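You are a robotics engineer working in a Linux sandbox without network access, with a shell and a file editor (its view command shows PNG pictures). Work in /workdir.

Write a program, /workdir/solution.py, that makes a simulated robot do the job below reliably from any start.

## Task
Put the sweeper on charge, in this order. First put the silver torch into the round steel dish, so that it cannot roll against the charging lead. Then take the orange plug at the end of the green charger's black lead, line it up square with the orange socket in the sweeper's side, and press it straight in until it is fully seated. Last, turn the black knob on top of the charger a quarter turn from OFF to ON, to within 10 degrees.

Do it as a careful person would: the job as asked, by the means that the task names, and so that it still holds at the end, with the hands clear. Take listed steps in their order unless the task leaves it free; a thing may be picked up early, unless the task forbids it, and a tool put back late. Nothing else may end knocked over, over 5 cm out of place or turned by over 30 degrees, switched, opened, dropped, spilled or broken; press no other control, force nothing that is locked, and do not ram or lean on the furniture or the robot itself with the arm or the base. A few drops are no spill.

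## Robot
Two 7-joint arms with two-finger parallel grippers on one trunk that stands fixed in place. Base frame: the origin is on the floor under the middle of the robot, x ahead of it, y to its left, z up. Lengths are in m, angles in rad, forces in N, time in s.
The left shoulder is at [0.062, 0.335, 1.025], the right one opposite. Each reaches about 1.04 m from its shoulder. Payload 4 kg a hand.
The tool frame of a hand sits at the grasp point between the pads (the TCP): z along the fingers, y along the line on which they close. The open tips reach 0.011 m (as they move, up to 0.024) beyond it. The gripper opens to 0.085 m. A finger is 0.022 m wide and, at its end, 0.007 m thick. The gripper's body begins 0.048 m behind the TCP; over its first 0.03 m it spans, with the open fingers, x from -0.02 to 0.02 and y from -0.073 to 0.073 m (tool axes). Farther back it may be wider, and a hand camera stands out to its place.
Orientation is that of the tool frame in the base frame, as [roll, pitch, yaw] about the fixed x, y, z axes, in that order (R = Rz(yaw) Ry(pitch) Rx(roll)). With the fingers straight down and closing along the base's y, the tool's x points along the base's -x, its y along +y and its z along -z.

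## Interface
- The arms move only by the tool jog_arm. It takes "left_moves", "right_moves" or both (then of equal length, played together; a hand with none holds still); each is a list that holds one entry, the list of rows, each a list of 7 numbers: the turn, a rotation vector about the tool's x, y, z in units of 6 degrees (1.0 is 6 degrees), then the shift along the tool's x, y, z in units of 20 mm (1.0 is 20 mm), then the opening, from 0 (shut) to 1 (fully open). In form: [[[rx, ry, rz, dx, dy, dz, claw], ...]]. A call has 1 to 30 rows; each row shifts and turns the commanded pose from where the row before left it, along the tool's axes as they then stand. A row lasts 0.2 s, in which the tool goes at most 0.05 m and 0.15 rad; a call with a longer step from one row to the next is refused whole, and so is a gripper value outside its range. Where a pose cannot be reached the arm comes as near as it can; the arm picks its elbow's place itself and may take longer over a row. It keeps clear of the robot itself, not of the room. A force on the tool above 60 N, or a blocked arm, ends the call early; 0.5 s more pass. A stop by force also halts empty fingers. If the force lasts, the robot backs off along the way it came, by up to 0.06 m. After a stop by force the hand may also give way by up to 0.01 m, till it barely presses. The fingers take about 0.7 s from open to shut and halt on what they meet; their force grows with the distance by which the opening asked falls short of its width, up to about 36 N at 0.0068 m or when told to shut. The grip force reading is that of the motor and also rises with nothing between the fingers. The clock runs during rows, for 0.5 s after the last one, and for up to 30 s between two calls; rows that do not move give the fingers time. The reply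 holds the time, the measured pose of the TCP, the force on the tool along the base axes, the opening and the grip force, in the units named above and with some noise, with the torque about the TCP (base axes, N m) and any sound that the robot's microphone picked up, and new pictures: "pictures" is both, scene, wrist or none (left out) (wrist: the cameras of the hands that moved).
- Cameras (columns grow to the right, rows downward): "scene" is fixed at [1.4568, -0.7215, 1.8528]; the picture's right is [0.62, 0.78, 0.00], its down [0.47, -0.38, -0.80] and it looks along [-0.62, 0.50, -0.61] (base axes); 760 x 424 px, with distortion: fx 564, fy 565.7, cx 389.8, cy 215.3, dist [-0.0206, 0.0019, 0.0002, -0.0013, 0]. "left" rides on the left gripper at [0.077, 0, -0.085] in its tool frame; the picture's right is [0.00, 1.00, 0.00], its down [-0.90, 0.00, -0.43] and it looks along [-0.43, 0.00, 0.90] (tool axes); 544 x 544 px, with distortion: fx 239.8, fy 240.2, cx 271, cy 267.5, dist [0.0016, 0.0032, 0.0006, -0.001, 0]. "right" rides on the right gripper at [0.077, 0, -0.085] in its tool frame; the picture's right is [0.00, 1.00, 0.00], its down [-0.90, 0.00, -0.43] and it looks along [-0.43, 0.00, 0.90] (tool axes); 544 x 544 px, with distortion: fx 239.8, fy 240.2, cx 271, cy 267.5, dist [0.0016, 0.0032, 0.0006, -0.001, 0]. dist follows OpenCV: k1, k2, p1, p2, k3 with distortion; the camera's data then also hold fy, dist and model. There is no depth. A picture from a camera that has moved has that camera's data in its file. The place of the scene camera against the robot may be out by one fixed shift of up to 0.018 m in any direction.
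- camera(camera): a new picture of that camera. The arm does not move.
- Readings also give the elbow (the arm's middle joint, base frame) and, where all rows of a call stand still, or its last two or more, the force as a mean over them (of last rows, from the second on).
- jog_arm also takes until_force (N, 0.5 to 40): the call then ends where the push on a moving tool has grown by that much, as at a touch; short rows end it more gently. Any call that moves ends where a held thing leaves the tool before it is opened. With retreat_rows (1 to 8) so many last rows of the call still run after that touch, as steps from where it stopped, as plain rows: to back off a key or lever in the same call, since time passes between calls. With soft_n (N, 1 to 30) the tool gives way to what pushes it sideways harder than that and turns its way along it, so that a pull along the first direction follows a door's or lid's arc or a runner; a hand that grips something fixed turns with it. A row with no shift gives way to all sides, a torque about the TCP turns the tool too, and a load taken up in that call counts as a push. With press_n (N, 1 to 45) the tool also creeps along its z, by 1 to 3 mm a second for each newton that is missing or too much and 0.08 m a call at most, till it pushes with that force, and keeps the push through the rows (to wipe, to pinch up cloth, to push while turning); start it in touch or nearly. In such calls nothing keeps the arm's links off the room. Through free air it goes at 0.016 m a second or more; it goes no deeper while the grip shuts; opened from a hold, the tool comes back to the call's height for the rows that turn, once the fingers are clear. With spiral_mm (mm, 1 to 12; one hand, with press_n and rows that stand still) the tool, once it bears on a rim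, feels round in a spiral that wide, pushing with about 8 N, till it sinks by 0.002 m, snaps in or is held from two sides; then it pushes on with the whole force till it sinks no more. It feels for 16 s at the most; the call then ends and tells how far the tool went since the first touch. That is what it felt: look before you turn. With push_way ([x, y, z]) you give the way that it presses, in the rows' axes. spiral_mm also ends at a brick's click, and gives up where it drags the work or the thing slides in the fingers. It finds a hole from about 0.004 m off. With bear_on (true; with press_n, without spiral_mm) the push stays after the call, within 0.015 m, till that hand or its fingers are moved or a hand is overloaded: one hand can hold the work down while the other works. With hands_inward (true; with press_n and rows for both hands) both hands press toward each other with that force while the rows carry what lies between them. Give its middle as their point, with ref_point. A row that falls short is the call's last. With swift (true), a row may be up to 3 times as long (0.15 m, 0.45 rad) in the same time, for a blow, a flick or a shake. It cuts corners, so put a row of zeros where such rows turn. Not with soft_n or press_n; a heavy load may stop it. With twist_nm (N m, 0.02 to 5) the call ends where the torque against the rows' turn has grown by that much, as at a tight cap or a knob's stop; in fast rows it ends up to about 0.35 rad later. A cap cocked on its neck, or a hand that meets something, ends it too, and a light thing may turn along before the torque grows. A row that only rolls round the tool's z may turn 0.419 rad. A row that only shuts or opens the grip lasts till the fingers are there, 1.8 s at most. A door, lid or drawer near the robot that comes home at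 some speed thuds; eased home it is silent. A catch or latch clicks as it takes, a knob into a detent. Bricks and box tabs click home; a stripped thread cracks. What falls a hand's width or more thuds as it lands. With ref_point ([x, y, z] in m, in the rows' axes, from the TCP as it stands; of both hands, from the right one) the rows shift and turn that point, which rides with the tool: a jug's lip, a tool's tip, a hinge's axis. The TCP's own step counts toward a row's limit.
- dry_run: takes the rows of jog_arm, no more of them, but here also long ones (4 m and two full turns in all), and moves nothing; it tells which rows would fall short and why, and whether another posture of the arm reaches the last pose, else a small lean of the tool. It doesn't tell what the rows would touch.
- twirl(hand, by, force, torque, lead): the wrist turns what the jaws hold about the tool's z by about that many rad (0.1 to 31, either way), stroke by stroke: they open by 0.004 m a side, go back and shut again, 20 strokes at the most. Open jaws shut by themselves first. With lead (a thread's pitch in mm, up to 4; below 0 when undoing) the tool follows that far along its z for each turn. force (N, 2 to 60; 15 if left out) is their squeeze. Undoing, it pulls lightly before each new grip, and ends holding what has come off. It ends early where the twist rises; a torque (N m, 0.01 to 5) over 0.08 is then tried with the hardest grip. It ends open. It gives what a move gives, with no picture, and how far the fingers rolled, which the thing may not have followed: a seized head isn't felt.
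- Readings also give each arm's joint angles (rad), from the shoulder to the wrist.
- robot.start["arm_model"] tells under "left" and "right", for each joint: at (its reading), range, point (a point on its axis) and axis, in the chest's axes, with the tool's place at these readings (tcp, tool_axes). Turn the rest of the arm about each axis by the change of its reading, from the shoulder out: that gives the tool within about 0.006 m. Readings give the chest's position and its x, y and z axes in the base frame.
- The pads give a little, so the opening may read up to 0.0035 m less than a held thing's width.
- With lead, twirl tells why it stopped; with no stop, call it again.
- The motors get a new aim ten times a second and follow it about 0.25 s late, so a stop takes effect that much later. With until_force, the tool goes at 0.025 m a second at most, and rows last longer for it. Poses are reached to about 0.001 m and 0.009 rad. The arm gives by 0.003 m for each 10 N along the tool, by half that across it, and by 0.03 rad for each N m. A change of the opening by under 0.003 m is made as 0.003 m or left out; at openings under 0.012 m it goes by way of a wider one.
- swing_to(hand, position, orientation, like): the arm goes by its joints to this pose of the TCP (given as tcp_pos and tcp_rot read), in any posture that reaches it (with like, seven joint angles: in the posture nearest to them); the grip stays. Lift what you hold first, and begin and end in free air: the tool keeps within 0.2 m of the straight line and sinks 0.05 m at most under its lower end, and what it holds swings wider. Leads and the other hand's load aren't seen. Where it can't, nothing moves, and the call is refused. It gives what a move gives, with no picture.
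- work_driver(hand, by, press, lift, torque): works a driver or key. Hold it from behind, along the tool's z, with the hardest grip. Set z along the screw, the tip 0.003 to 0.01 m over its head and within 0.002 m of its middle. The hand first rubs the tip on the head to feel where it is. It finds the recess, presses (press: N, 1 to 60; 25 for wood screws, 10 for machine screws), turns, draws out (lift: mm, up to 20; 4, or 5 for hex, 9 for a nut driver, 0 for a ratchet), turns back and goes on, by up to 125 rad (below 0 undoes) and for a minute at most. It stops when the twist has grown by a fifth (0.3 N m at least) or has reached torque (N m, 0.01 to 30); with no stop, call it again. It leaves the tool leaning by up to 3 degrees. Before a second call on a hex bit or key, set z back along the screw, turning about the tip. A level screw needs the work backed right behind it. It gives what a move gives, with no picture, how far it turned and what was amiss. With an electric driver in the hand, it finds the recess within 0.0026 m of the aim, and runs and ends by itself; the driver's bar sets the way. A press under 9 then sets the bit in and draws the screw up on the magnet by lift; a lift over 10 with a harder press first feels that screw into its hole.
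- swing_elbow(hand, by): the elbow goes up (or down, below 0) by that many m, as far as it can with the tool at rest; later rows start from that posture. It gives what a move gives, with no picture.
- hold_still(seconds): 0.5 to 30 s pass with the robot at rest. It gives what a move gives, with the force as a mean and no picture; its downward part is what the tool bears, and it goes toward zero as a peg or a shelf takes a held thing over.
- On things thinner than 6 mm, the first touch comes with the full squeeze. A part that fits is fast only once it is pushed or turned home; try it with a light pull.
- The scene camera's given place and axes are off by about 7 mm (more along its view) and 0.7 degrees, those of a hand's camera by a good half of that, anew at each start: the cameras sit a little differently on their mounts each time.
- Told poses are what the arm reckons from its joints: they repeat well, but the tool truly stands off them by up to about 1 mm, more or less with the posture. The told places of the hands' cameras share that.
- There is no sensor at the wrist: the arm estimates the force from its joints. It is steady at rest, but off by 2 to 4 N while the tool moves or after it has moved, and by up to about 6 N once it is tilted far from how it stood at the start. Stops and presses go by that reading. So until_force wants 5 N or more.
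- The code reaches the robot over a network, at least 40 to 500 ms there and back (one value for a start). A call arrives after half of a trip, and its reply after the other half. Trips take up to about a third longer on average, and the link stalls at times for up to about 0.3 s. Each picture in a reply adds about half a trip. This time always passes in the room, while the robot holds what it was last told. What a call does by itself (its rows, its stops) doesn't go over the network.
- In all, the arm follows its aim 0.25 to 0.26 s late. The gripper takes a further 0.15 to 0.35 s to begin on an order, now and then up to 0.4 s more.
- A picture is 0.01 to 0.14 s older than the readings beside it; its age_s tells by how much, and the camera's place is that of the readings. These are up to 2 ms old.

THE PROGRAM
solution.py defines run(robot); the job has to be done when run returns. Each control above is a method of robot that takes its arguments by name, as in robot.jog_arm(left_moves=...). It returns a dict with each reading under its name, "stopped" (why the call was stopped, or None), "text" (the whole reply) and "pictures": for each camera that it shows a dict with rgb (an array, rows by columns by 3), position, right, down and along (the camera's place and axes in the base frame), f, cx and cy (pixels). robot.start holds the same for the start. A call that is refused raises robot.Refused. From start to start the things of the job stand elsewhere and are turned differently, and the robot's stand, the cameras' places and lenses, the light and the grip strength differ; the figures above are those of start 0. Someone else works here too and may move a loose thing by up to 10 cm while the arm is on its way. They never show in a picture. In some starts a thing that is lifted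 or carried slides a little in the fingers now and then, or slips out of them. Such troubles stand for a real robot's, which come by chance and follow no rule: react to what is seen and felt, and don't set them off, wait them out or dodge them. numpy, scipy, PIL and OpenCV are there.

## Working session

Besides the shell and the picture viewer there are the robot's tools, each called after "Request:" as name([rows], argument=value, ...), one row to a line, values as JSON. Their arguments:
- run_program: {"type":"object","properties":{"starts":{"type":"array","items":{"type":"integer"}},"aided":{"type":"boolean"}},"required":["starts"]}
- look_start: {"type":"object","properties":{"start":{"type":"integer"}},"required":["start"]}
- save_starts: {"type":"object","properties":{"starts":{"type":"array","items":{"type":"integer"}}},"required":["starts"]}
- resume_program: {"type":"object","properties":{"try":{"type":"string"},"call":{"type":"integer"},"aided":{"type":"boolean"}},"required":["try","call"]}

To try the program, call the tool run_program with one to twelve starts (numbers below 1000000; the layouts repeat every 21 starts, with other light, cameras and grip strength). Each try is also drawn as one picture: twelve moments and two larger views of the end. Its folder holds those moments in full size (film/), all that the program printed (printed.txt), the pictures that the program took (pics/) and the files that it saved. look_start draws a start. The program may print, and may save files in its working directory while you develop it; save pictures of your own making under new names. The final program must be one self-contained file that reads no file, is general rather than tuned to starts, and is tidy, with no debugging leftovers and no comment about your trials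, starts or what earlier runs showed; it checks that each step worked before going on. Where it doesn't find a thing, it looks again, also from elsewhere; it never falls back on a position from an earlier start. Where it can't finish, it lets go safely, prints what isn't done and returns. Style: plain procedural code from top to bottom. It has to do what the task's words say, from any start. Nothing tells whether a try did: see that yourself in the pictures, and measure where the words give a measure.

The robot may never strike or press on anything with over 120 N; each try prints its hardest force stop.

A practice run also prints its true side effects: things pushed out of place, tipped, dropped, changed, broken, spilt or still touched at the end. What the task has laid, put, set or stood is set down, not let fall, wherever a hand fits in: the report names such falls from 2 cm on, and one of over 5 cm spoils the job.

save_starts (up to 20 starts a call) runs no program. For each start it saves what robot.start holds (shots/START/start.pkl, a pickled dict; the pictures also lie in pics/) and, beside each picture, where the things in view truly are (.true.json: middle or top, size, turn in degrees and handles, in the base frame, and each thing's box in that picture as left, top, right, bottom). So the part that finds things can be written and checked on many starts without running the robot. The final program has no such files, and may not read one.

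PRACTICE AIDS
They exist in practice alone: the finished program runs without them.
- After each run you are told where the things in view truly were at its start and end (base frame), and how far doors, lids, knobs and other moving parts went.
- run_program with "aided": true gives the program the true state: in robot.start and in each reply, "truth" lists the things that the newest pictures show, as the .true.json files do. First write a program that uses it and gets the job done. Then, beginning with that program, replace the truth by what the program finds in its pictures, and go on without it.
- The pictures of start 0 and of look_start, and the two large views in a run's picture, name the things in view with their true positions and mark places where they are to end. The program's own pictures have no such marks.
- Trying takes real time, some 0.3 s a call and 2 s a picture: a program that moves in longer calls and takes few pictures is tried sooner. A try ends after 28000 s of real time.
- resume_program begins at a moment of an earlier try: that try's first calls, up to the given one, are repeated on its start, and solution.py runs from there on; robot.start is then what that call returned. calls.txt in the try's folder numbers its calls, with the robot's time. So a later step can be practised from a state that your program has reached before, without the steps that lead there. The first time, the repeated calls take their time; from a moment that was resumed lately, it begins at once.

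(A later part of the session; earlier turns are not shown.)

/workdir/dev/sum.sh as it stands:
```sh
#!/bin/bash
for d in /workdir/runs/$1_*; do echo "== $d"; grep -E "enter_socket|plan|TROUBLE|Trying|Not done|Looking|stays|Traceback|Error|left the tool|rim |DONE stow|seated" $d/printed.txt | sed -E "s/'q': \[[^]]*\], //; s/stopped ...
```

Request:
run_program(starts=[8,9,10,11,12,13], aided=true)

```text
start 8: the program ran to its end; ended at 155 s after 71 calls; force stops 0; side effects: none; picture: runs/015_start8/film.png
truly, at the start (base frame, m): torch middle [0.901, -0.107, 0.922], turned 136.0 degrees; steel parts dish middle [0.952, 0.068, 0.921], turned -133.0 degrees; orange charge plug middle [0.725, 0.144, 0.918], turned -45.0 degrees; orange charge socket middle [0.603, 0.441, 0.859], turned -45.0 degrees; charger switch middle [0.466, -0.176, 1.01], turned to 0.0 degrees (shut 0.0, open 90.0); measuring jug middle [0.629, -0.304, 0.972], turned 55.0 degrees
truly, at the end (base frame, m): torch middle [0.976, 0.062, 0.953], turned 172.0 degrees; steel parts dish middle [0.952, 0.068, 0.921], turned -133.0 degrees; orange charge plug middle [0.594, 0.431, 0.891], turned 133.0 degrees; orange charge socket middle [0.603, 0.441, 0.859], turned -45.0 degrees; charger switch middle [0.467, -0.176, 1.01], turned to 89.6 degrees (shut 0.0, open 90.0); measuring jug middle [0.629, -0.304, 0.972], turned 55.0 degrees; charger cord middle [0.639, 0.162, 0.931]
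truly, parts that move: charger switch turns from 0 (shut) to 90 (open) degrees: 0 at the start, 0 to 89.6 on the way, 89.6 at the end; red parking brake lever turns from 0 (shut) to 100 (open) degrees: -0 at the start, -0 to -0 on the way, -0 at the end; left drive lever turns from 0 (shut) to 12 (open) degrees: 0.1 at the start, 0.1 to 0.1 on the way, 0.1 at the end; outlet flap turns from 0 (shut) to 85 (open) degrees: -0 at the start, -0 to -0 on the way, -0 at the end
 held [ 0.0036 -0.0001  0.0178] lean 41.9 y -0.007 tilt 90.3 ('true tilt', 90, 'err', array([-0.1,  0.4,  0.3]))
  80.7 snap 9 left plug_in
       held [ 0.0042 -0.0004  0.0175] lean 42.0 y -0.001 tilt 59.9 ('true tilt', 60, 'err', array([-1. , -0.3, -0.6]))
  85.8 snap 10 left plug_in
       held [ 0.0044 -0.0005  0.0172] lean 42.2 y 0.008 tilt 0.5 ('true tilt', 1, 'err', array([-0.3, -1.1, -0.7]))
  90.5 snap 11 left line_up
       held [ 0.0043 -0.0005  0.0174] lean 41.8 y 0.004 tilt 0.4 ('true tilt', 0, 'err', array([ 0.2, -1.3, -0.2]))
       socket [0.5942 0.43   0.8718] 0.97 err [ 0.4 -1.8  0.8]
  91.8 snap 12 left line_up
       held [ 0.0044 -0.0006  0.0173] lean 41.9 y 0.005 tilt 0.1 ('true tilt', 0, 'err', array([-0.2, -1.2, -0.2]))
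       socket [0.5943 0.4301 0.8717] 0.96 err [ 0.5 -1.7  0.7]
  93.1 snap 13 left line_up
       held [ 0.0043 -0.0007  0.0171] lean 41.9 y 0.003 tilt 0.3 ('true tilt', 1, 'err', array([ 0.2, -0.7, -0.7]))
       socket [0.5944 0.4302 0.8716] 0.95 err [ 0.6 -1.6  0.6]
 100.2   jog left 14 {'until_force': 5} [0.5867 0.423  0.9212] F [ 0.1 -0.5 -0.9] w 0.0367 None []
 100.2 enter_socket True nose [ -0.2  -0.9 -10. ] [ 0.1 -0.5 -0.9]
 104.3   jog left 21 {'until_force': 20} [0.5865 0.4235 0.906 ] F [0.1 0.1 1.2] w 0.0367 stopped in row 17 (left hand): the force on the tool changed by as much as was asked; the commanded pose now l ['heard: snap']
 104.3 press_home None nose [ -0.2  -0.4 -25.2] [0.1 0.1 1.2]
 107.7 snap 14 left seat_plug
       seated 0.0247 {'centre': [0.594, 0.431, 0.891], 'yaw': 133.0, 'tilt': 0, 'foot_top_z': [0.846, 0.937], '_n': 14}
 107.7 DONE plug_in 
 107.7 plan {'hand': 'right', 'q': [0.42, 0.29, 0.09, 1.39, -0.03, 1.46, 2.03], 'ease': 0.64, 'score': 0.61, 'flip': 0.0}
 128.2 snap 15 right switch_on
       see charger right 0.92 [ 0.4666 -0.1766  1.    ] -45 err [  0.6  -0.6 -10. ]
       pointer -0.8 [ 0.4664 -0.1764  1.    ] -44.74411332655799 {'centre': [0.466, -0.176, 1.01], 'now': 0.0, '_n': 15}
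 134.6   jog right 13 {'until_force': 9} [ 0.4668 -0.1759  1.033 ] F [-0.7 -1.1  1.9] w 0.0305 None []
 143.0   jog right 24 {'twist_nm': 1.0} [ 0.467  -0.1764  1.0332] F [-2.7 -2.7  1.8] w 0.01 None ['heard: click']
 148.2 snap 16 right switch_on
       see charger right 0.89 [ 0.4653 -0.1756  1.    ] -45 err [ -1.7   0.4 -10. ]
       pointer 90.2 [ 0.466  -0.1754  1.    ] -44.82472832997896 {'centre': [0.467, -0.176, 1.01], 'now': 89.6, '_n': 16}
 148.2 DONE switch_on 
The sweeper is on charge.

start 9: the program ran to its end; ended at 209 s after 90 calls; force stops 0; side effects: none; picture: runs/015_start9/film.png
truly, at the start (base frame, m): torch middle [0.841, -0.106, 0.922], turned 45.0 degrees; steel parts dish middle [0.953, 0.072, 0.921], turned 122.0 degrees; orange charge plug middle [0.725, 0.144, 0.918], turned -45.0 degrees; orange charge socket middle [0.603, 0.441, 0.859], turned -45.0 degrees; charger switch middle [0.466, -0.176, 1.01], turned to 0.0 degrees (shut 0.0, open 90.0); measuring jug middle [0.629, -0.304, 0.972], turned 55.0 degrees
truly, at the end (base frame, m): torch middle [0.922, 0.075, 0.953], turned -11.0 degrees; steel parts dish middle [0.953, 0.072, 0.921], turned 122.0 degrees; orange charge plug middle [0.594, 0.431, 0.891], turned 131.0 degrees; orange charge socket middle [0.603, 0.441, 0.859], turned -45.0 degrees; charger switch middle [0.467, -0.176, 1.01], turned to 89.7 degrees (shut 0.0, open 90.0); measuring jug middle [0.629, -0.304, 0.972], turned 55.0 degrees; charger cord middle [0.639, 0.161, 0.931]
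truly, parts that move: charger switch turns from 0 (shut) to 90 (open) degrees: 0 at the start, 0 to 89.8 on the way, 89.7 at the end; blue horn button slides from 0 (shut) to 4 (open) mm: -0 at the start, -0 to -0 on the way, -0 at the end; red parking brake lever turns from 0 (shut) to 100 (open) degrees: -0 at the start, -0 to -0 on the way, -0 at the end; left drive lever turns from 0 (shut) to 12 (open) degrees: 0.1 at the start, 0.1 to 0.1 on the way, 0.1 at the end; outlet flap turns from 0 (shut) to 85 (open) degrees: -0 at the start, -0 to -0 on the way, -0 at the end
  held [ 0.0028 -0.0003  0.018 ] lean 42.1 y -0.002 tilt 89.6 ('true tilt', 90, 'err', array([-1.4,  0.2,  0.3]))
 134.6 snap 13 left plug_in
       held [ 0.0034 -0.001   0.0184] lean 42.2 y 0.002 tilt 59.8 ('true tilt', 60, 'err', array([-1. , -0.9,  0.3]))
 139.7 snap 14 left plug_in
       held [ 0.0038 -0.0003  0.018 ] lean 42.2 y 0.013 tilt 0.9 ('true tilt', 1, 'err', array([-0.8, -0.8,  0.1]))
 144.5 snap 15 left line_up
       held [ 0.004  -0.0006  0.0186] lean 44.6 y 0.004 tilt 2.5 ('true tilt', 2, 'err', array([-0.3, -0.4,  0.1]))
       socket [0.5944 0.4306 0.872 ] 0.98 err [ 0.6 -1.2  1. ]
 145.8 snap 16 left line_up
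       held [ 0.0038 -0.0007  0.0182] lean 44.4 y 0.004 tilt 0.2 ('true tilt', 1, 'err', array([-0.5, -0.3,  0.1]))
       socket [0.5946 0.4307 0.8721] 0.96 err [ 0.8 -1.1  1.1]
 147.4 snap 17 left line_up
       held [ 0.0034 -0.0001  0.0183] lean 44.4 y 0.005 tilt 0.1 ('true tilt', 0, 'err', array([-0.4, -0.2,  0.5]))
       socket [0.5945 0.4308 0.872 ] 0.95 err [ 0.7 -1.   1. ]
 152.2   jog left 14 {'until_force': 5} [0.5873 0.4227 0.9226] F [-1.5 -1.9 -0.5] w 0.0368 None []
 152.2 enter_socket True nose [ 0.4 -0.7 -9.6] [-1.5 -1.9 -0.5]
 156.6   jog left 21 {'until_force': 20} [0.5858 0.4234 0.9072] F [-3.6  0.1  0.4] w 0.0368 stopped in row 18 (left hand): the force on the tool changed by as much as was asked; the commanded pose now l ['heard: snap']
 156.6 press_home None nose [ -0.9  -0.1 -25. ] [-3.6  0.1  0.4]
 160.3 snap 18 left seat_plug
       seated 0.0246 {'centre': [0.594, 0.431, 0.891], 'yaw': 131.0, 'tilt': 0, 'foot_top_z': [0.846, 0.937], '_n': 18}
 160.3 DONE plug_in 
 160.3 plan {'hand': 'right', 'q': [0.34, 0.31, -0.01, 1.37, 0.0, 1.47, 2.01], 'ease': 0.64, 'score': 0.61, 'flip': 0.0}
 180.3 snap 19 right switch_on
       see charger right 0.86 [ 0.4661 -0.1776  1.    ] -45 err [  0.1  -1.6 -10. ]
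       pointer 0.2 [ 0.4657 -0.1772  1.    ] -44.84693559405728 {'centre': [0.466, -0.176, 1.01], 'now': 0.0, '_n': 19}
 186.9   jog right 13 {'until_force': 9} [ 0.4659 -0.1773  1.0338] F [ 1.2 -0.7 -1.7] w 0.0296 None []
 195.3   jog right 24 {'twist_nm': 1.0} [ 0.4667 -0.1767  1.0335] F [2.7 1.  0.8] w 0.01 None ['heard: click']
 200.4 snap 20 right switch_on
       see charger right 0.90 [ 0.4644 -0.1767  1.    ] -45 err [ -2.6  -0.7 -10. ]
       pointer 89.8 [ 0.4653 -0.1762  1.    ] -44.968112417524296 {'centre': [0.467, -0.176, 1.01], 'now': 89.7, '_n': 20}
 200.4 DONE switch_on 
The sweeper is on charge.

start 10: the program ran to its end; ended at 161 s after 74 calls; force stops 0; side effects: none; picture: runs/015_start10/film.png
truly, at the start (base frame, m): torch middle [0.751, 0.45, 0.922], turned -176.0 degrees; steel parts dish middle [0.616, 0.627, 0.921], turned 11.0 degrees; orange charge plug middle [0.41, 0.515, 0.918], turned 0.0 degrees; orange charge socket middle [0.115, 0.638, 0.859], turned 0.0 degrees; charger switch middle [0.454, 0.105, 1.01], turned to 0.0 degrees (shut 0.0, open 90.0); blue horn button middle [0.107, 0.735, 1.155], slid to -0.0 (shut 0.0, open 0.004); charger cord middle [0.448, 0.34, 0.905]; sweeper key middle [0.06, 0.73, 1.165], turned 0.0 degrees; key switch middle [0.06, 0.73, 1.145], turned to 0.0 degrees (shut 0.0, open 60.0); left cab door middle [0.105, 0.64, 1.581], turned to 0.0 degrees (shut 0.0, open 100.0)
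truly, at the end (base frame, m): torch middle [0.626, 0.647, 0.952], turned -111.0 degrees; steel parts dish middle [0.616, 0.627, 0.921], turned 11.0 degrees; orange charge plug middle [0.115, 0.625, 0.891], turned -128.0 degrees; orange charge socket middle [0.115, 0.638, 0.859], turned 0.0 degrees; charger switch middle [0.455, 0.106, 1.01], turned to 89.7 degrees (shut 0.0, open 90.0); charger cord middle [0.333, 0.482, 0.939]; blue horn button middle [0.107, 0.735, 1.155], slid to -0.0 (shut 0.0, open 0.004); sweeper key middle [0.06, 0.73, 1.165], turned 0.0 degrees; key switch middle [0.06, 0.73, 1.145], turned to 0.0 degrees (shut 0.0, open 60.0); left cab door middle [0.105, 0.64, 1.581], turned to 0.0 degrees (shut 0.0, open 100.0)
truly, parts that move: charger switch turns from 0 (shut) to 90 (open) degrees: 0 at the start, 0 to 89.7 on the way, 89.7 at the end; blue horn button slides from 0 (shut) to 4 (open) mm: -0 at the start, -0 to -0 on the way, -0 at the end; key switch turns from 0 (shut) to 60 (open) degrees: 0 at the start, 0 to 0 on the way, 0 at the end; left cab door turns from 0 (shut) to 100 (open) degrees: 0 at the start, 0 to 0 on the way, 0 at the end; red parking brake lever turns from 0 (shut) to 100 (open) degrees: -0 at the start, -0 to -0 on the way, -0 at the end; left drive lever turns from 0 (shut) to 12 (open) degrees: 0.1 at the start, 0.1 to 0.1 on the way, 0.1 at the end; outlet flap turns from 0 (shut) to 85 (open) degrees: -0 at the start, -0 to -0 on the way, -0 at the end
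 snap 8 left plug_in
       held [0.0035 0.     0.0196] lean 41.7 y -0.009 tilt 90.4 ('true tilt', 91, 'err', array([-0.5, -0.4, -1.3]))
  79.4 snap 9 left plug_in
       held [ 0.0035 -0.0003  0.0189] lean 41.1 y -0.000 tilt 75.6 ('true tilt', 75, 'err', array([-0.6,  0. , -0.8]))
  85.3 snap 10 left plug_in
       held [ 0.0039 -0.0003  0.0188] lean 42.6 y -0.005 tilt 0.9 ('true tilt', 0, 'err', array([-0.3,  0.1, -0.6]))
  89.9 snap 11 left line_up
       held [0.0036 0.0002 0.0191] lean 42.8 y 0.004 tilt 0.4 ('true tilt', 1, 'err', array([-0.8, -0.2,  0.4]))
       socket [0.1132 0.6246 0.8719] 0.95 err [-1.8 -0.4  0.9]
  91.0 snap 12 left line_up
       held [ 0.0039 -0.0002  0.0194] lean 42.9 y 0.003 tilt 0.2 ('true tilt', 0, 'err', array([-1.1,  0. , -0.1]))
       socket [0.1133 0.6247 0.8718] 0.92 err [-1.7 -0.3  0.8]
  92.2 snap 13 left line_up
       held [0.004  0.     0.0192] lean 42.5 y 0.003 tilt 0.2 ('true tilt', 1, 'err', array([-0.7,  0.1, -0.1]))
       socket [0.1135 0.6248 0.8718] 0.87 err [-1.5 -0.2  0.8]
  98.3   jog left 14 {'until_force': 5} [0.1234 0.6183 0.9232] F [ 0.5 -2.1  0.9] w 0.0367 None []
  98.3 enter_socket True nose [ 0.7 -0.  -9.6] [ 0.5 -2.1  0.9]
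 102.0   jog left 21 {'until_force': 20} [0.1232 0.6182 0.9075] F [-1.9  0.4 -0.1] w 0.0367 stopped in row 16 (left hand): the force on the tool changed by as much as was asked; the commanded pose now l ['heard: snap']
 102.0 press_home None nose [  0.4  -0.1 -25.2] [-1.9  0.4 -0.1]
 105.7 snap 14 left seat_plug
       seated 0.0255 {'centre': [0.115, 0.625, 0.891], 'yaw': -128.0, 'tilt': 0, 'foot_top_z': [0.846, 0.937], '_n': 14}
 105.7 DONE plug_in 
 105.7 plan {'hand': 'right', 'q': [0.83, 0.73, -0.02, 0.67, 0.01, 1.75, 2.3], 'ease': 0.78, 'score': 0.69, 'flip': 0.0}
 134.6 snap 15 right switch_on
       see charger right 0.87 [0.4564 0.1052 1.    ] 0 err [  2.4   0.2 -10. ]
       pointer 0.2 [0.4559 0.1052 1.    ] 0.1486955188714976 {'centre': [0.454, 0.105, 1.01], 'now': 0.0, '_n': 15}
 140.7   jog right 13 {'until_force': 9} [0.4563 0.1053 1.0332] F [ 0.  -1.2  1.6] w 0.0301 None []
 149.0   jog right 24 {'twist_nm': 1.0} [0.456  0.105  1.0332] F [-3.3 -2.3  0.5] w 0.0101 None ['heard: click']
 153.8 snap 16 right switch_on
       see charger right 0.94 [0.4551 0.1049 1.    ] 0 err [  0.1  -1.1 -10. ]
       pointer 89.5 [0.4554 0.1057 1.    ] 0.12914936450175893 {'centre': [0.455, 0.106, 1.01], 'now': 89.7, '_n': 16}
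 153.8 DONE switch_on 
The sweeper is on charge.

start 11: the program ran to its end; ended at 202 s after 90 calls; force stops 0; side effects: none; picture: runs/015_start11/film.png
truly, at the start (base frame, m): torch middle [0.841, -0.151, 0.922], turned 21.0 degrees; steel parts dish middle [0.961, -0.008, 0.921], turned 145.0 degrees; orange charge plug middle [0.689, 0.109, 0.918], turned -45.0 degrees; orange charge socket middle [0.568, 0.405, 0.859], turned -45.0 degrees; charger switch middle [0.431, -0.212, 1.01], turned to 0.0 degrees (shut 0.0, open 90.0); charger cord middle [0.593, -0.041, 0.905]
truly, at the end (base frame, m): torch middle [0.941, -0.014, 0.951], turned 19.0 degrees; steel parts dish middle [0.961, -0.008, 0.921], turned 145.0 degrees; orange charge plug middle [0.559, 0.396, 0.891], turned 133.0 degrees; orange charge socket middle [0.568, 0.405, 0.859], turned -45.0 degrees; charger switch middle [0.432, -0.212, 1.01], turned to 89.8 degrees (shut 0.0, open 90.0); charger cord middle [0.604, 0.126, 0.931]
truly, parts that move: charger switch turns from 0 (shut) to 90 (open) degrees: 0 at the start, 0 to 89.8 on the way, 89.8 at the end; blue horn button slides from 0 (shut) to 4 (open) mm: -0 at the start, -0 to -0 on the way, -0 at the end; red parking brake lever turns from 0 (shut) to 100 (open) degrees: -0 at the start, -0 to -0 on the way, -0 at the end; left drive lever turns from 0 (shut) to 12 (open) degrees: 0.1 at the start, 0.1 to 0.1 on the way, 0.1 at the end; outlet flap turns from 0 (shut) to 85 (open) degrees: -0 at the start, -0 to -0 on the way, -0 at the end
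_in
       held [0.0037 0.0003 0.0198] lean 42.1 y 0.003 tilt 90.0 ('true tilt', 90, 'err', array([-0.7, -0.2, -0.9]))
 130.1 snap 13 left plug_in
       held [ 0.0033 -0.0002  0.0192] lean 42.5 y 0.007 tilt 60.1 ('true tilt', 60, 'err', array([-0.2, -0.6, -0.2]))
 135.2 snap 14 left plug_in
       held [0.0046 0.0003 0.0182] lean 42.3 y 0.019 tilt 1.5 ('true tilt', 1, 'err', array([-1.6, -0.5,  0.4]))
 139.9 snap 15 left line_up
       held [ 0.0046 -0.0003  0.0192] lean 42.2 y 0.016 tilt 0.5 ('true tilt', 1, 'err', array([-1.1, -0.5, -0.4]))
       socket [0.5577 0.396  0.8719] 0.94 err [-1.1  0.2  0.9]
 141.3 snap 16 left line_up
       held [0.0044 0.0001 0.0193] lean 42.1 y 0.015 tilt 0.3 ('true tilt', 0, 'err', array([-0.9, -0.1, -0.5]))
       socket [0.5578 0.3961 0.8719] 0.93 err [-1.   0.3  0.9]
 142.6 snap 17 left line_up
       held [ 0.0044 -0.      0.0194] lean 42.3 y 0.012 tilt 0.4 ('true tilt', 0, 'err', array([-0.5,  0.1, -0.4]))
       socket [0.5579 0.3962 0.8717] 0.92 err [-0.9  0.4  0.7]
 149.1   jog left 14 {'until_force': 5} [0.5496 0.3888 0.9229] F [ 0.8 -0.4  0. ] w 0.0369 None []
 149.1 enter_socket True nose [ -0.1   0.2 -10.1] [ 0.8 -0.4  0. ]
 153.2   jog left 21 {'until_force': 20} [0.5499 0.3879 0.9072] F [1.1 0.9 2.4] w 0.0369 stopped in row 17 (left hand): the force on the tool changed by as much as was asked; the commanded pose now l ['heard: snap']
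 153.2 press_home None nose [  0.3  -0.5 -25.8] [1.1 0.9 2.4]
 156.6 snap 18 left seat_plug
       seated 0.0245 {'centre': [0.559, 0.396, 0.891], 'yaw': 133.0, 'tilt': 0, 'foot_top_z': [0.846, 0.937], '_n': 18}
 156.6 DONE plug_in 
 156.6 plan {'hand': 'right', 'q': [0.3, 0.19, -0.01, 1.53, 0.0, 1.43, -1.1], 'ease': 0.67, 'score': 0.63, 'flip': 3.14}
 178.4 snap 19 right switch_on
       see charger right 0.81 [ 0.4319 -0.2109  1.    ] -45 err [  0.9   1.1 -10. ]
       pointer 0.5 [ 0.4327 -0.2115  1.    ] -44.76945884636061 {'centre': [0.431, -0.212, 1.01], 'now': 0.0, '_n': 19}
 185.0   jog right 13 {'until_force': 9} [ 0.4332 -0.2115  1.0329] F [-0.7 -0.5  1.2] w 0.0304 None []
 193.4   jog right 24 {'twist_nm': 1.0} [ 0.4302 -0.2127  1.0336] F [-5.7 -3.   2. ] w 0.0099 None ['heard: click']
 199.2 snap 20 right switch_on
       see charger right 0.85 [ 0.431  -0.2119  1.    ] -45 err [ -1.    0.1 -10. ]
       pointer 89.6 [ 0.4311 -0.2126  1.    ] -44.77817187216806 {'centre': [0.432, -0.212, 1.01], 'now': 89.8, '_n': 20}
 199.2 DONE switch_on 
The sweeper is on charge.

start 12: the program ran to its end; ended at 260 s after 140 calls; force stops 0; side effects: none; picture: runs/015_start12/film.png
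truly, at the start (base frame, m): torch middle [0.864, -0.144, 0.922], turned 162.0 degrees; steel parts dish middle [0.926, 0.007, 0.921], turned -45.0 degrees; orange charge plug middle [0.689, 0.109, 0.918], turned -45.0 degrees; orange charge socket middle [0.568, 0.405, 0.859], turned -45.0 degrees; charger switch middle [0.431, -0.212, 1.01], turned to 0.0 degrees (shut 0.0, open 90.0); sweeper key middle [0.594, 0.509, 1.165], turned -45.0 degrees
truly, at the end (base frame, m): torch middle [0.944, 0.01, 0.951], turned 178.0 degrees; steel parts dish middle [0.926, 0.007, 0.921], turned -45.0 degrees; orange charge plug middle [0.559, 0.396, 0.891], turned 131.0 degrees; orange charge socket middle [0.568, 0.405, 0.859], turned -45.0 degrees; charger switch middle [0.432, -0.212, 1.01], turned to 89.6 degrees (shut 0.0, open 90.0); charger cord middle [0.604, 0.125, 0.931]; sweeper key middle [0.594, 0.509, 1.165], turned -45.0 degrees
truly, parts that move: charger switch turns from 0 (shut) to 90 (open) degrees: 0 at the start, 0 to 89.6 on the way, 89.6 at the end; red parking brake lever turns from 0 (shut) to 100 (open) degrees: -0 at the start, -0 to -0 on the way, -0 at the end; left drive lever turns from 0 (shut) to 12 (open) degrees: 0.1 at the start, 0.1 to 0.1 on the way, 0.1 at the end; outlet flap turns from 0 (shut) to 85 (open) degrees: -0 at the start, -0 to -0 on the way, -0 at the end
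g_in
       held [0.0048 0.0003 0.0181] lean 42.5 y -0.007 tilt 89.3 ('true tilt', 90, 'err', array([-0.1, -0.7, -0.4]))
 187.5 snap 31 left plug_in
       held [ 0.0053 -0.0006  0.0184] lean 42.4 y -0.002 tilt 59.5 ('true tilt', 60, 'err', array([-0.6,  0.4, -0.5]))
 192.5 snap 32 left plug_in
       held [0.007  0.0004 0.017 ] lean 46.6 y 0.014 tilt 4.9 ('true tilt', 4, 'err', array([-1.8, -1. , -0.8]))
 197.3 snap 33 left line_up
       held [0.0066 0.0004 0.0176] lean 46.1 y 0.012 tilt 0.4 ('true tilt', 1, 'err', array([-0.3, -0.5, -0.3]))
       socket [0.5576 0.3962 0.872 ] 0.98 err [-1.2  0.4  1. ]
 198.5 snap 34 left line_up
       held [0.007  0.0002 0.0177] lean 46.3 y 0.011 tilt 0.1 ('true tilt', 1, 'err', array([-0.9,  0.2, -1.1]))
       socket [0.5577 0.3961 0.8718] 0.92 err [-1.1  0.3  0.8]
 199.8 snap 35 left line_up
       held [0.0067 0.0003 0.0183] lean 46.2 y 0.014 tilt 0.1 ('true tilt', 1, 'err', array([-0.9, -0.3, -0.6]))
       socket [0.5577 0.3962 0.8715] 0.92 err [-1.1  0.4  0.5]
 206.8   jog left 14 {'until_force': 5} [0.5534 0.3901 0.9241] F [ 1.2 -3.3  0. ] w 0.0369 None []
 206.8 enter_socket True nose [  0.8  -0.2 -10.2] [ 1.2 -3.3  0. ]
 211.0   jog left 21 {'until_force': 20} [0.5527 0.39   0.9082] F [-2.5 -2.3  1.7] w 0.0369 stopped in row 18 (left hand): the force on the tool changed by as much as was asked; the commanded pose now l ['heard: snap']
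 211.0 press_home None nose [  0.1  -0.3 -26.1] [-2.5 -2.3  1.7]
 214.6 snap 36 left seat_plug
       seated 0.0254 {'centre': [0.559, 0.396, 0.891], 'yaw': 131.0, 'tilt': 0, 'foot_top_z': [0.846, 0.937], '_n': 36}
 214.6 DONE plug_in 
 214.6 plan {'hand': 'right', 'q': [0.3, 0.17, 0.01, 1.55, -0.0, 1.42, -1.08], 'ease': 0.67, 'score': 0.63, 'flip': 3.14}
 236.9 snap 37 right switch_on
       see charger right 0.82 [ 0.4308 -0.2131  1.    ] -45 err [ -0.2  -1.1 -10. ]
       pointer -0.7 [ 0.4317 -0.2138  1.    ] -44.91164337174478 {'centre': [0.431, -0.212, 1.01], 'now': 0.0, '_n': 37}
 243.1   jog right 13 {'until_force': 9} [ 0.4313 -0.214   1.0322] F [-0.2  2.1  2.1] w 0.0296 None []
 251.5   jog right 24 {'twist_nm': 1.0} [ 0.4317 -0.2131  1.0326] F [0.1 3.1 1.5] w 0.01 None ['heard: click']
 256.4 snap 38 right switch_on
       see charger right 0.85 [ 0.431  -0.2129  1.    ] -45 err [ -1.   -0.9 -10. ]
       pointer 90.0 [ 0.4312 -0.2136  1.    ] -45.13816050305071 {'centre': [0.432, -0.212, 1.01], 'now': 89.6, '_n': 38}
 256.4 DONE switch_on 
The sweeper is on charge.

start 13: the program ran to its end; ended at 157 s after 72 calls; force stops 0; side effects: none; picture: runs/015_start13/film.png
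truly, at the start (base frame, m): torch middle [0.865, -0.19, 0.922], turned -36.0 degrees; steel parts dish middle [0.921, -0.04, 0.921], turned 121.0 degrees; orange charge plug middle [0.689, 0.039, 0.918], turned -45.0 degrees; orange charge socket middle [0.568, 0.335, 0.859], turned -45.0 degrees; charger switch middle [0.431, -0.282, 1.01], turned to 0.0 degrees (shut 0.0, open 90.0); sweeper key middle [0.594, 0.439, 1.165], turned -45.0 degrees; measuring jug middle [0.594, -0.41, 0.972], turned 55.0 degrees; charger cord middle [0.593, -0.112, 0.905]
truly, at the end (base frame, m): torch middle [0.899, -0.036, 0.952], turned -10.0 degrees; steel parts dish middle [0.921, -0.04, 0.921], turned 121.0 degrees; orange charge plug middle [0.558, 0.325, 0.891], turned 132.0 degrees; orange charge socket middle [0.568, 0.335, 0.859], turned -45.0 degrees; charger switch middle [0.432, -0.282, 1.01], turned to 89.9 degrees (shut 0.0, open 90.0); measuring jug middle [0.594, -0.41, 0.972], turned 55.0 degrees; charger cord middle [0.604, 0.056, 0.931]; sweeper key middle [0.594, 0.439, 1.165], turned -45.0 degrees
truly, parts that move: charger switch turns from 0 (shut) to 90 (open) degrees: 0 at the start, 0 to 89.9 on the way, 89.9 at the end; red parking brake lever turns from 0 (shut) to 100 (open) degrees: -0 at the start, -0 to -0 on the way, -0 at the end; left drive lever turns from 0 (shut) to 12 (open) degrees: 0.1 at the start, 0.1 to 0.1 on the way, 0.1 at the end; outlet flap turns from 0 (shut) to 85 (open) degrees: -0 at the start, -0 to -0 on the way, -0 at the end
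'err', array([-1.6, -0. ,  0.1]))
  81.9 snap 9 left plug_in
       held [ 0.0037 -0.0014  0.0177] lean 41.8 y -0.010 tilt 59.4 ('true tilt', 60, 'err', array([-1.3, -1. , -0.5]))
  86.9 snap 10 left plug_in
       held [ 0.0045 -0.0005  0.0167] lean 41.7 y 0.004 tilt 0.3 ('true tilt', 0, 'err', array([-0.2, -1.3,  0.7]))
  91.5 snap 11 left line_up
       held [ 0.0044 -0.0006  0.0174] lean 42.0 y 0.000 tilt 0.6 ('true tilt', 1, 'err', array([ 0.5, -1.4, -0.2]))
       socket [0.5586 0.324  0.8724] 0.94 err [-0.2 -1.8  1.4]
  92.8 snap 12 left line_up
       held [ 0.0042 -0.0007  0.0175] lean 42.1 y 0.000 tilt 0.1 ('true tilt', 1, 'err', array([ 0.5, -1.4,  0.2]))
       socket [0.5588 0.3241 0.8722] 0.95 err [-0.  -1.7  1.2]
  94.1 snap 13 left line_up
       held [ 0.0042 -0.0009  0.0175] lean 42.0 y -0.002 tilt 0.2 ('true tilt', 1, 'err', array([ 0.3, -1.3, -0. ]))
       socket [0.5589 0.3242 0.8721] 0.95 err [ 0.1 -1.6  1.1]
 100.5   jog left 14 {'until_force': 5} [0.5505 0.318  0.9225] F [ 0.2  0.2 -2.2] w 0.0367 None []
 100.5 enter_socket True nose [-0.8  0.4 -9.4] [ 0.2  0.2 -2.2]
 104.6   jog left 22 {'until_force': 20} [0.551  0.3177 0.9063] F [-0.2 -0.7 -0.5] w 0.0367 stopped in row 18 (left hand): the force on the tool changed by as much as was asked; the commanded pose now l ['heard: snap']
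 104.6 press_home None nose [  0.2   0.1 -25.6] [-0.2 -0.7 -0.5]
 108.6 snap 14 left seat_plug
       seated 0.0247 {'centre': [0.558, 0.325, 0.891], 'yaw': 132.0, 'tilt': 0, 'foot_top_z': [0.846, 0.937], '_n': 14}
 108.6 DONE plug_in 
 108.6 plan {'hand': 'right', 'q': [0.09, 0.14, -0.03, 1.58, 0.0, 1.42, 2.23], 'ease': 0.62, 'score': 0.55, 'flip': 0.0}
 132.5 snap 15 right switch_on
       see charger right 0.85 [ 0.4301 -0.2825  1.    ] -45 err [ -0.9  -0.5 -10. ]
       pointer -0.1 [ 0.4304 -0.2823  1.    ] -44.979928077719606 {'centre': [0.431, -0.282, 1.01], 'now': 0.0, '_n': 15}
 138.9   jog right 13 {'until_force': 9} [ 0.4306 -0.2823  1.0332] F [0.2 0.6 0.8] w 0.0301 None []
 147.3   jog right 24 {'twist_nm': 1.0} [ 0.4323 -0.282   1.0334] F [4.  1.6 0.1] w 0.0101 None ['heard: click']
 153.0 snap 16 right switch_on
       see charger right 0.94 [ 0.4315 -0.2817  1.    ] -45 err [ -0.5   0.3 -10. ]
       pointer 90.4 [ 0.4321 -0.2818  1.    ] -45.00589517196249 {'centre': [0.432, -0.282, 1.01], 'now': 89.9, '_n': 16}
 153.0 DONE switch_on 
The sweeper is on charge.
The right arm stays where it is, since the right arm did not get there (None).
```

```bash
cd /workdir; dev/sum.sh 015 | grep -v "'flip'\|'heading'\|seated\|enter_socket"; sed -n '/snap 1 /,/DONE stow/p' runs/015_start12/printed.txt | sed -E "s/'q': \[[^]]*\], //" | cut -c1-170; tail -4 runs/015_start13/calls.txt
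```

```text
== /workdir/runs/015_start10
   9.3 plan {'hand': 'left', 'ease': 0.76, 'score': 0.48, 'grip': [0.01, -0.26, 0.01, -1.0], 'skew': 0.0, 'roll': 0.0, 'lay_roll': 0.0, 'into_dish': True}
       rim (array([0.6152, 0.6268, 0.942 ]), np.float32(0.41356075)) clear 0.58
  46.5 DONE stow_torch {'centre': [0.626, 0.647, 0.952], 'yaw': -111.0, 'tilt': 13, 'foot_top_z': [0.911, 0.992], '_n': 5}
== /workdir/runs/015_start11
   8.3 plan {'hand': 'right', 'ease': 0.02, 'score': -1.36, 'grip': [-0.01, 0.84, 0.01, 1.0], 'skew': -0.3, 'roll': 0.15, 'lay_roll': 0.55, 'into_dish': True}
   8.3 plan {'hand': 'right', 'ease': 0.72, 'score': 0.66, 'grip': [0.01, 0.52, 0.01, 1.0], 'skew': 0.0, 'roll': 0.0, 'lay_roll': 0.0, 'into_dish': False}
  52.9 plan {'hand': 'right', 'ease': 0.75, 'score': 0.04, 'grip': [-0.05, 0.84, 0.01, 1.0], 'skew': 0.0, 'roll': 0.0, 'lay_roll': 0.0, 'into_dish': True}
       rim (array([ 0.9611, -0.0058,  0.942 ]), np.float32(0.74040806)) clear 0.89
  87.9 DONE stow_torch {'centre': [0.941, -0.014, 0.951], 'yaw': 19.0, 'tilt': 13, 'foot_top_z': [0.911, 0.991], '_n': 9}
== /workdir/runs/015_start12
   9.0 plan {'hand': 'right', 'ease': 0.62, 'score': 0.2, 'grip': [0.01, -0.7, 0.01, -1.0], 'skew': 0.0, 'roll': 0.0, 'lay_roll': 0.3, 'into_dish': True}
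  47.3 take TROUBLE the torch could not be taken
Trying again, since the torch could not be taken.
  54.9 plan {'hand': 'right', 'ease': 0.62, 'score': 0.21, 'grip': [0.01, -0.7, 0.01, -1.0], 'skew': 0.0, 'roll': 0.0, 'lay_roll': 0.3, 'into_dish': True}
  90.6 take TROUBLE the torch could not be taken
Trying again, since the torch could not be taken.
  98.1 plan {'hand': 'right', 'ease': 0.62, 'score': 0.21, 'grip': [0.01, -0.7, 0.01, -1.0], 'skew': 0.0, 'roll': 0.0, 'lay_roll': 0.3, 'into_dish': True}
       rim (array([0.9258, 0.0051, 0.942 ]), np.float32(0.463719)) clear 0.28
 144.3 DONE stow_torch {'centre': [0.944, 0.01, 0.951], 'yaw': 178.0, 'tilt': 12, 'foot_top_z': [0.911, 0.991], '_n': 27}
== /workdir/runs/015_start13
   8.3 plan {'hand': 'left', 'ease': 0.62, 'score': 0.05, 'grip': [-0.03, 0.84, 0.01, 1.0], 'skew': 0.0, 'roll': 0.0, 'lay_roll': 0.0, 'into_dish': True}
       rim (array([ 0.9208, -0.0388,  0.942 ]), np.float32(0.5794659)) clear 0.78
  47.0 DONE stow_torch {'centre': [0.899, -0.036, 0.952], 'yaw': -10.0, 'tilt': 13, 'foot_top_z': [0.912, 0.992], '_n': 5}
The right arm stays where it is, since the right arm did not get there (None).
== /workdir/runs/015_start8
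  10.5 plan {'hand': 'left', 'ease': 0.38, 'score': -0.42, 'grip': [0.01, -0.84, 0.01, -1.0], 'skew': 0.0, 'roll': 0.3, 'lay_roll': 0.0, 'into_dish': True}
       rim (array([0.9521, 0.0706, 0.942 ]), np.float32(0.49544552)) clear 0.18
  45.1 DONE stow_torch {'centre': [0.976, 0.062, 0.953], 'yaw': 172.0, 'tilt': 22, 'foot_top_z': [0.907, 0.999], '_n': 5}
== /workdir/runs/015_start9
   8.8 plan None
   8.8 plan {'hand': 'right', 'ease': 0.59, 'score': 0.96, 'grip': [0.01, 0.52, 0.01, 1.0], 'skew': 0.0, 'roll': 0.0, 'lay_roll': 0.0, 'into_dish': False}
  43.3 plan {'hand': 'left', 'ease': 0.63, 'score': 0.1, 'grip': [-0.01, 0.84, 0.01, 1.0], 'skew': 0.0, 'roll': 0.0, 'lay_roll': 0.0, 'into_dish': True}
       rim (array([0.9523, 0.0736, 0.942 ]), np.float32(0.6390031)) clear 0.71
  98.5 DONE stow_torch {'centre': [0.922, 0.075, 0.953], 'yaw': -11.0, 'tilt': 14, 'foot_top_z': [0.912, 0.994], '_n': 9}
   9.0 snap 1 right look_at ('mount', array([ 0.0004,  0.0009, -0.0038]), 1.0)
       see dish right 1.07 [0.9266 0.0048 0.942 ] 0 err [ 0.6 -2.2 21. ]
       see torch right 0.93 [ 0.8665 -0.1436  0.919 ] 162 err [ 2.5  0.4 -3. ] yaw 0.1 tilt 0
   9.0 plan {'hand': 'right', 'ease': 0.62, 'score': 0.2, 'grip': [0.01, -0.7, 0.01, -1.0], 'skew': 0.0, 'roll': 0.0, 'lay_roll': 0.3, 'into_dish': True}
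  16.4 snap 2 right take
       see torch right 0.92 [ 0.8667 -0.1437  0.919 ] 163 err [ 2.7  0.3 -3. ] yaw 0.8 tilt 0
  20.4 snap 3 right take
       see torch right 0.82 [ 0.8741 -0.1495  0.919 ] 161 err [10.1 -5.5 -3. ] yaw -1.0 tilt 0
  24.1 snap 4 right take
       see torch right 0.97 [ 0.8678 -0.1443  0.919 ] 162 err [ 3.8 -0.3 -3. ] yaw 0.5 tilt 0
  27.9 snap 5 right take
       see torch right 0.83 [ 0.8781 -0.1506  0.919 ] 161 err [14.1 -6.6 -3. ] yaw -1.0 tilt 0
  31.9 snap 6 right take
       see torch right 0.94 [ 0.8663 -0.144   0.919 ] 162 err [ 2.3 -0.  -3. ] yaw 0.5 tilt 0
  35.9 snap 7 right take
       see torch right 0.85 [ 0.8736 -0.1488  0.919 ] 161 err [ 9.6 -4.8 -3. ] yaw -1.0 tilt 0
  39.7 snap 8 right take
       see torch right 0.97 [ 0.8662 -0.1438  0.919 ] 163 err [ 2.2  0.2 -3. ] yaw 0.8 tilt 0
  43.7 snap 9 right take
       see torch right 0.84 [ 0.8741 -0.1474  0.919 ] 164 err [10.1 -3.4 -3. ] yaw 1.6 tilt 0
  47.3 take TROUBLE the torch could not be taken
Trying again, since the torch could not be taken.
  52.2   jog right 6 {'until_force': 15} [ 0.7729 -0.1145  1.1113] F [ 1.5  2.1 -1.1] w 0.0853 None []
  54.9 snap 10 right look_at ('mount', array([ 0.0004,  0.0009, -0.0038]), 1.0)
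       see dish right 0.98 [0.9271 0.0047 0.942 ] 0 err [ 1.1 -2.3 21. ]
       see torch right 0.93 [ 0.866  -0.1435  0.919 ] 162 err [ 2.   0.5 -3. ] yaw 0.1 tilt 0
  54.9 plan {'hand': 'right', 'ease': 0.62, 'score': 0.21, 'grip': [0.01, -0.7, 0.01, -1.0], 'skew': 0.0, 'roll': 0.0, 'lay_roll': 0.3, 'into_dish': True}
  60.1 snap 11 right take
       see torch right 0.96 [ 0.8669 -0.1438  0.919 ] 163 err [ 2.9  0.2 -3. ] yaw 0.8 tilt 0
  64.0 snap 12 right take
       see torch right 0.83 [ 0.8788 -0.1483  0.919 ] 164 err [14.8 -4.3 -3. ] yaw 1.9 tilt 0
  67.8 snap 13 right take
       see torch right 0.95 [ 0.8665 -0.1439  0.919 ] 163 err [ 2.5  0.1 -3. ] yaw 0.8 tilt 0
  71.7 snap 14 right take
       see torch right 0.85 [ 0.8742 -0.1489  0.919 ] 161 err [10.2 -4.9 -3. ] yaw -0.9 tilt 0
  75.3 snap 15 right take
       see torch right 0.94 [ 0.8668 -0.1442  0.919 ] 163 err [ 2.8 -0.2 -3. ] yaw 0.8 tilt 0
  79.2 snap 16 right take
       see torch right 0.86 [ 0.874  -0.1485  0.919 ] 161 err [10.  -4.5 -3. ] yaw -1.1 tilt 0
  82.8 snap 17 right take
       see torch right 0.96 [ 0.8665 -0.1439  0.919 ] 162 err [ 2.5  0.1 -3. ] yaw 0.5 tilt 0
  86.9 snap 18 right take
       see torch right 0.86 [ 0.8739 -0.1489  0.919 ] 161 err [ 9.9 -4.9 -3. ] yaw -1.0 tilt 0
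  90.6 take TROUBLE the torch could not be taken
Trying again, since the torch could not be taken.
  95.5   jog right 6 {'until_force': 15} [ 0.7736 -0.1149  1.1119] F [ 1.6  1.2 -0.9] w 0.0853 None []
  98.1 snap 19 right look_at ('mount', array([ 0.0004,  0.0009, -0.0038]), 1.0)
       see dish right 0.98 [0.9267 0.0047 0.942 ] 0 err [ 0.7 -2.3 21. ]
       see torch right 0.94 [ 0.8655 -0.144   0.919 ] 162 err [ 1.5 -0.  -3. ] yaw 0.5 tilt 0
  98.1 plan {'hand': 'right', 'ease': 0.62, 'score': 0.21, 'grip': [0.01, -0.7, 0.01, -1.0], 'skew': 0.0, 'roll': 0.0, 'lay_roll': 0.3, 'into_dish': True}
 103.1 snap 20 right take
       see torch right 0.93 [ 0.8679 -0.1444  0.919 ] 162 err [ 3.9 -0.4 -3. ] yaw 0.5 tilt 0
 107.0 snap 21 right take
       see torch right 0.84 [ 0.8779 -0.15    0.919 ] 162 err [13.9 -6.  -3. ] yaw -0.3 tilt 0
 110.7 snap 22 right take
       see torch right 0.94 [ 0.8687 -0.1444  0.919 ] 162 err [ 4.7 -0.4 -3. ] yaw 0.5 tilt 0
 114.6 snap 23 right take
       see torch right 0.84 [ 0.8748 -0.1487  0.919 ] 163 err [10.8 -4.7 -3. ] yaw 0.6 tilt 0
 119.0   jog right 11 {'until_force': 9} [ 0.8699 -0.1481  0.9334] F [0.3 1.9 1.5] w 0.056 None []
 122.0 took torch 0.03 [ 0.8692 -0.1472  0.9339]
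 127.1 snap 24 right lay_torch
      TRUE torch {'centre': [0.944, 0.004, 0.991], 'yaw': 178.0, 'tilt': 22, 'foot_top_z': [0.945, 1.038], '_n': 24} tcp [0.9469 0.0008 1.0038]
       rim (array([0.9258, 0.0051, 0.942 ]), np.float32(0.463719)) clear 0.28
 129.9   jog right 10 {'until_force': 7} [ 0.9463 -0.0001  0.9673] F [ 1.4  2.5 -0.7] w 0.03 None []
 131.6   jog right 9 {'until_force': 5} [0.9467 0.0003 0.9639] F [3.5 2.5 1.2] w 0.03 stopped in row 6 (right hand): the force on the tool changed by as much as was asked
 140.7 snap 25 right look_at ('mount', array([ 0.0004,  0.0009, -0.0038]), 1.0)
       see dish right 0.92 [0.9266 0.0048 0.942 ] 0 err [ 0.6 -2.2 21. ]
       see torch right 0.47 [1.0407 0.0086 0.919 ] -179 err [ 96.7  -1.4 -32. ] yaw 2.7 tilt 12
 140.7 snap 26 scene other_views
       see torch scene 0.44 [0.9359 0.0178 0.919 ] 177 err [ -8.1   7.8 -32. ] yaw -0.8 tilt 12
 144.3 snap 27 right look_at ('mount', array([ 0.0004,  0.0009, -0.0038]), 1.0)
       see torch right 0.87 [0.9499 0.0094 0.9471] 178 err [ 5.9 -0.6 -3.9] yaw 0.3 tilt 12
 144.3 DONE stow_torch {'centre': [0.944, 0.01, 0.951], 'yaw': 178.0, 'tilt': 12, 'foot_top_z': [0.911, 0.991], '_n': 27}
69 150.9 s jog_arm
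70 153.0 s jog_arm
71 153.1 s camera
72 156.6 s swing_to
```

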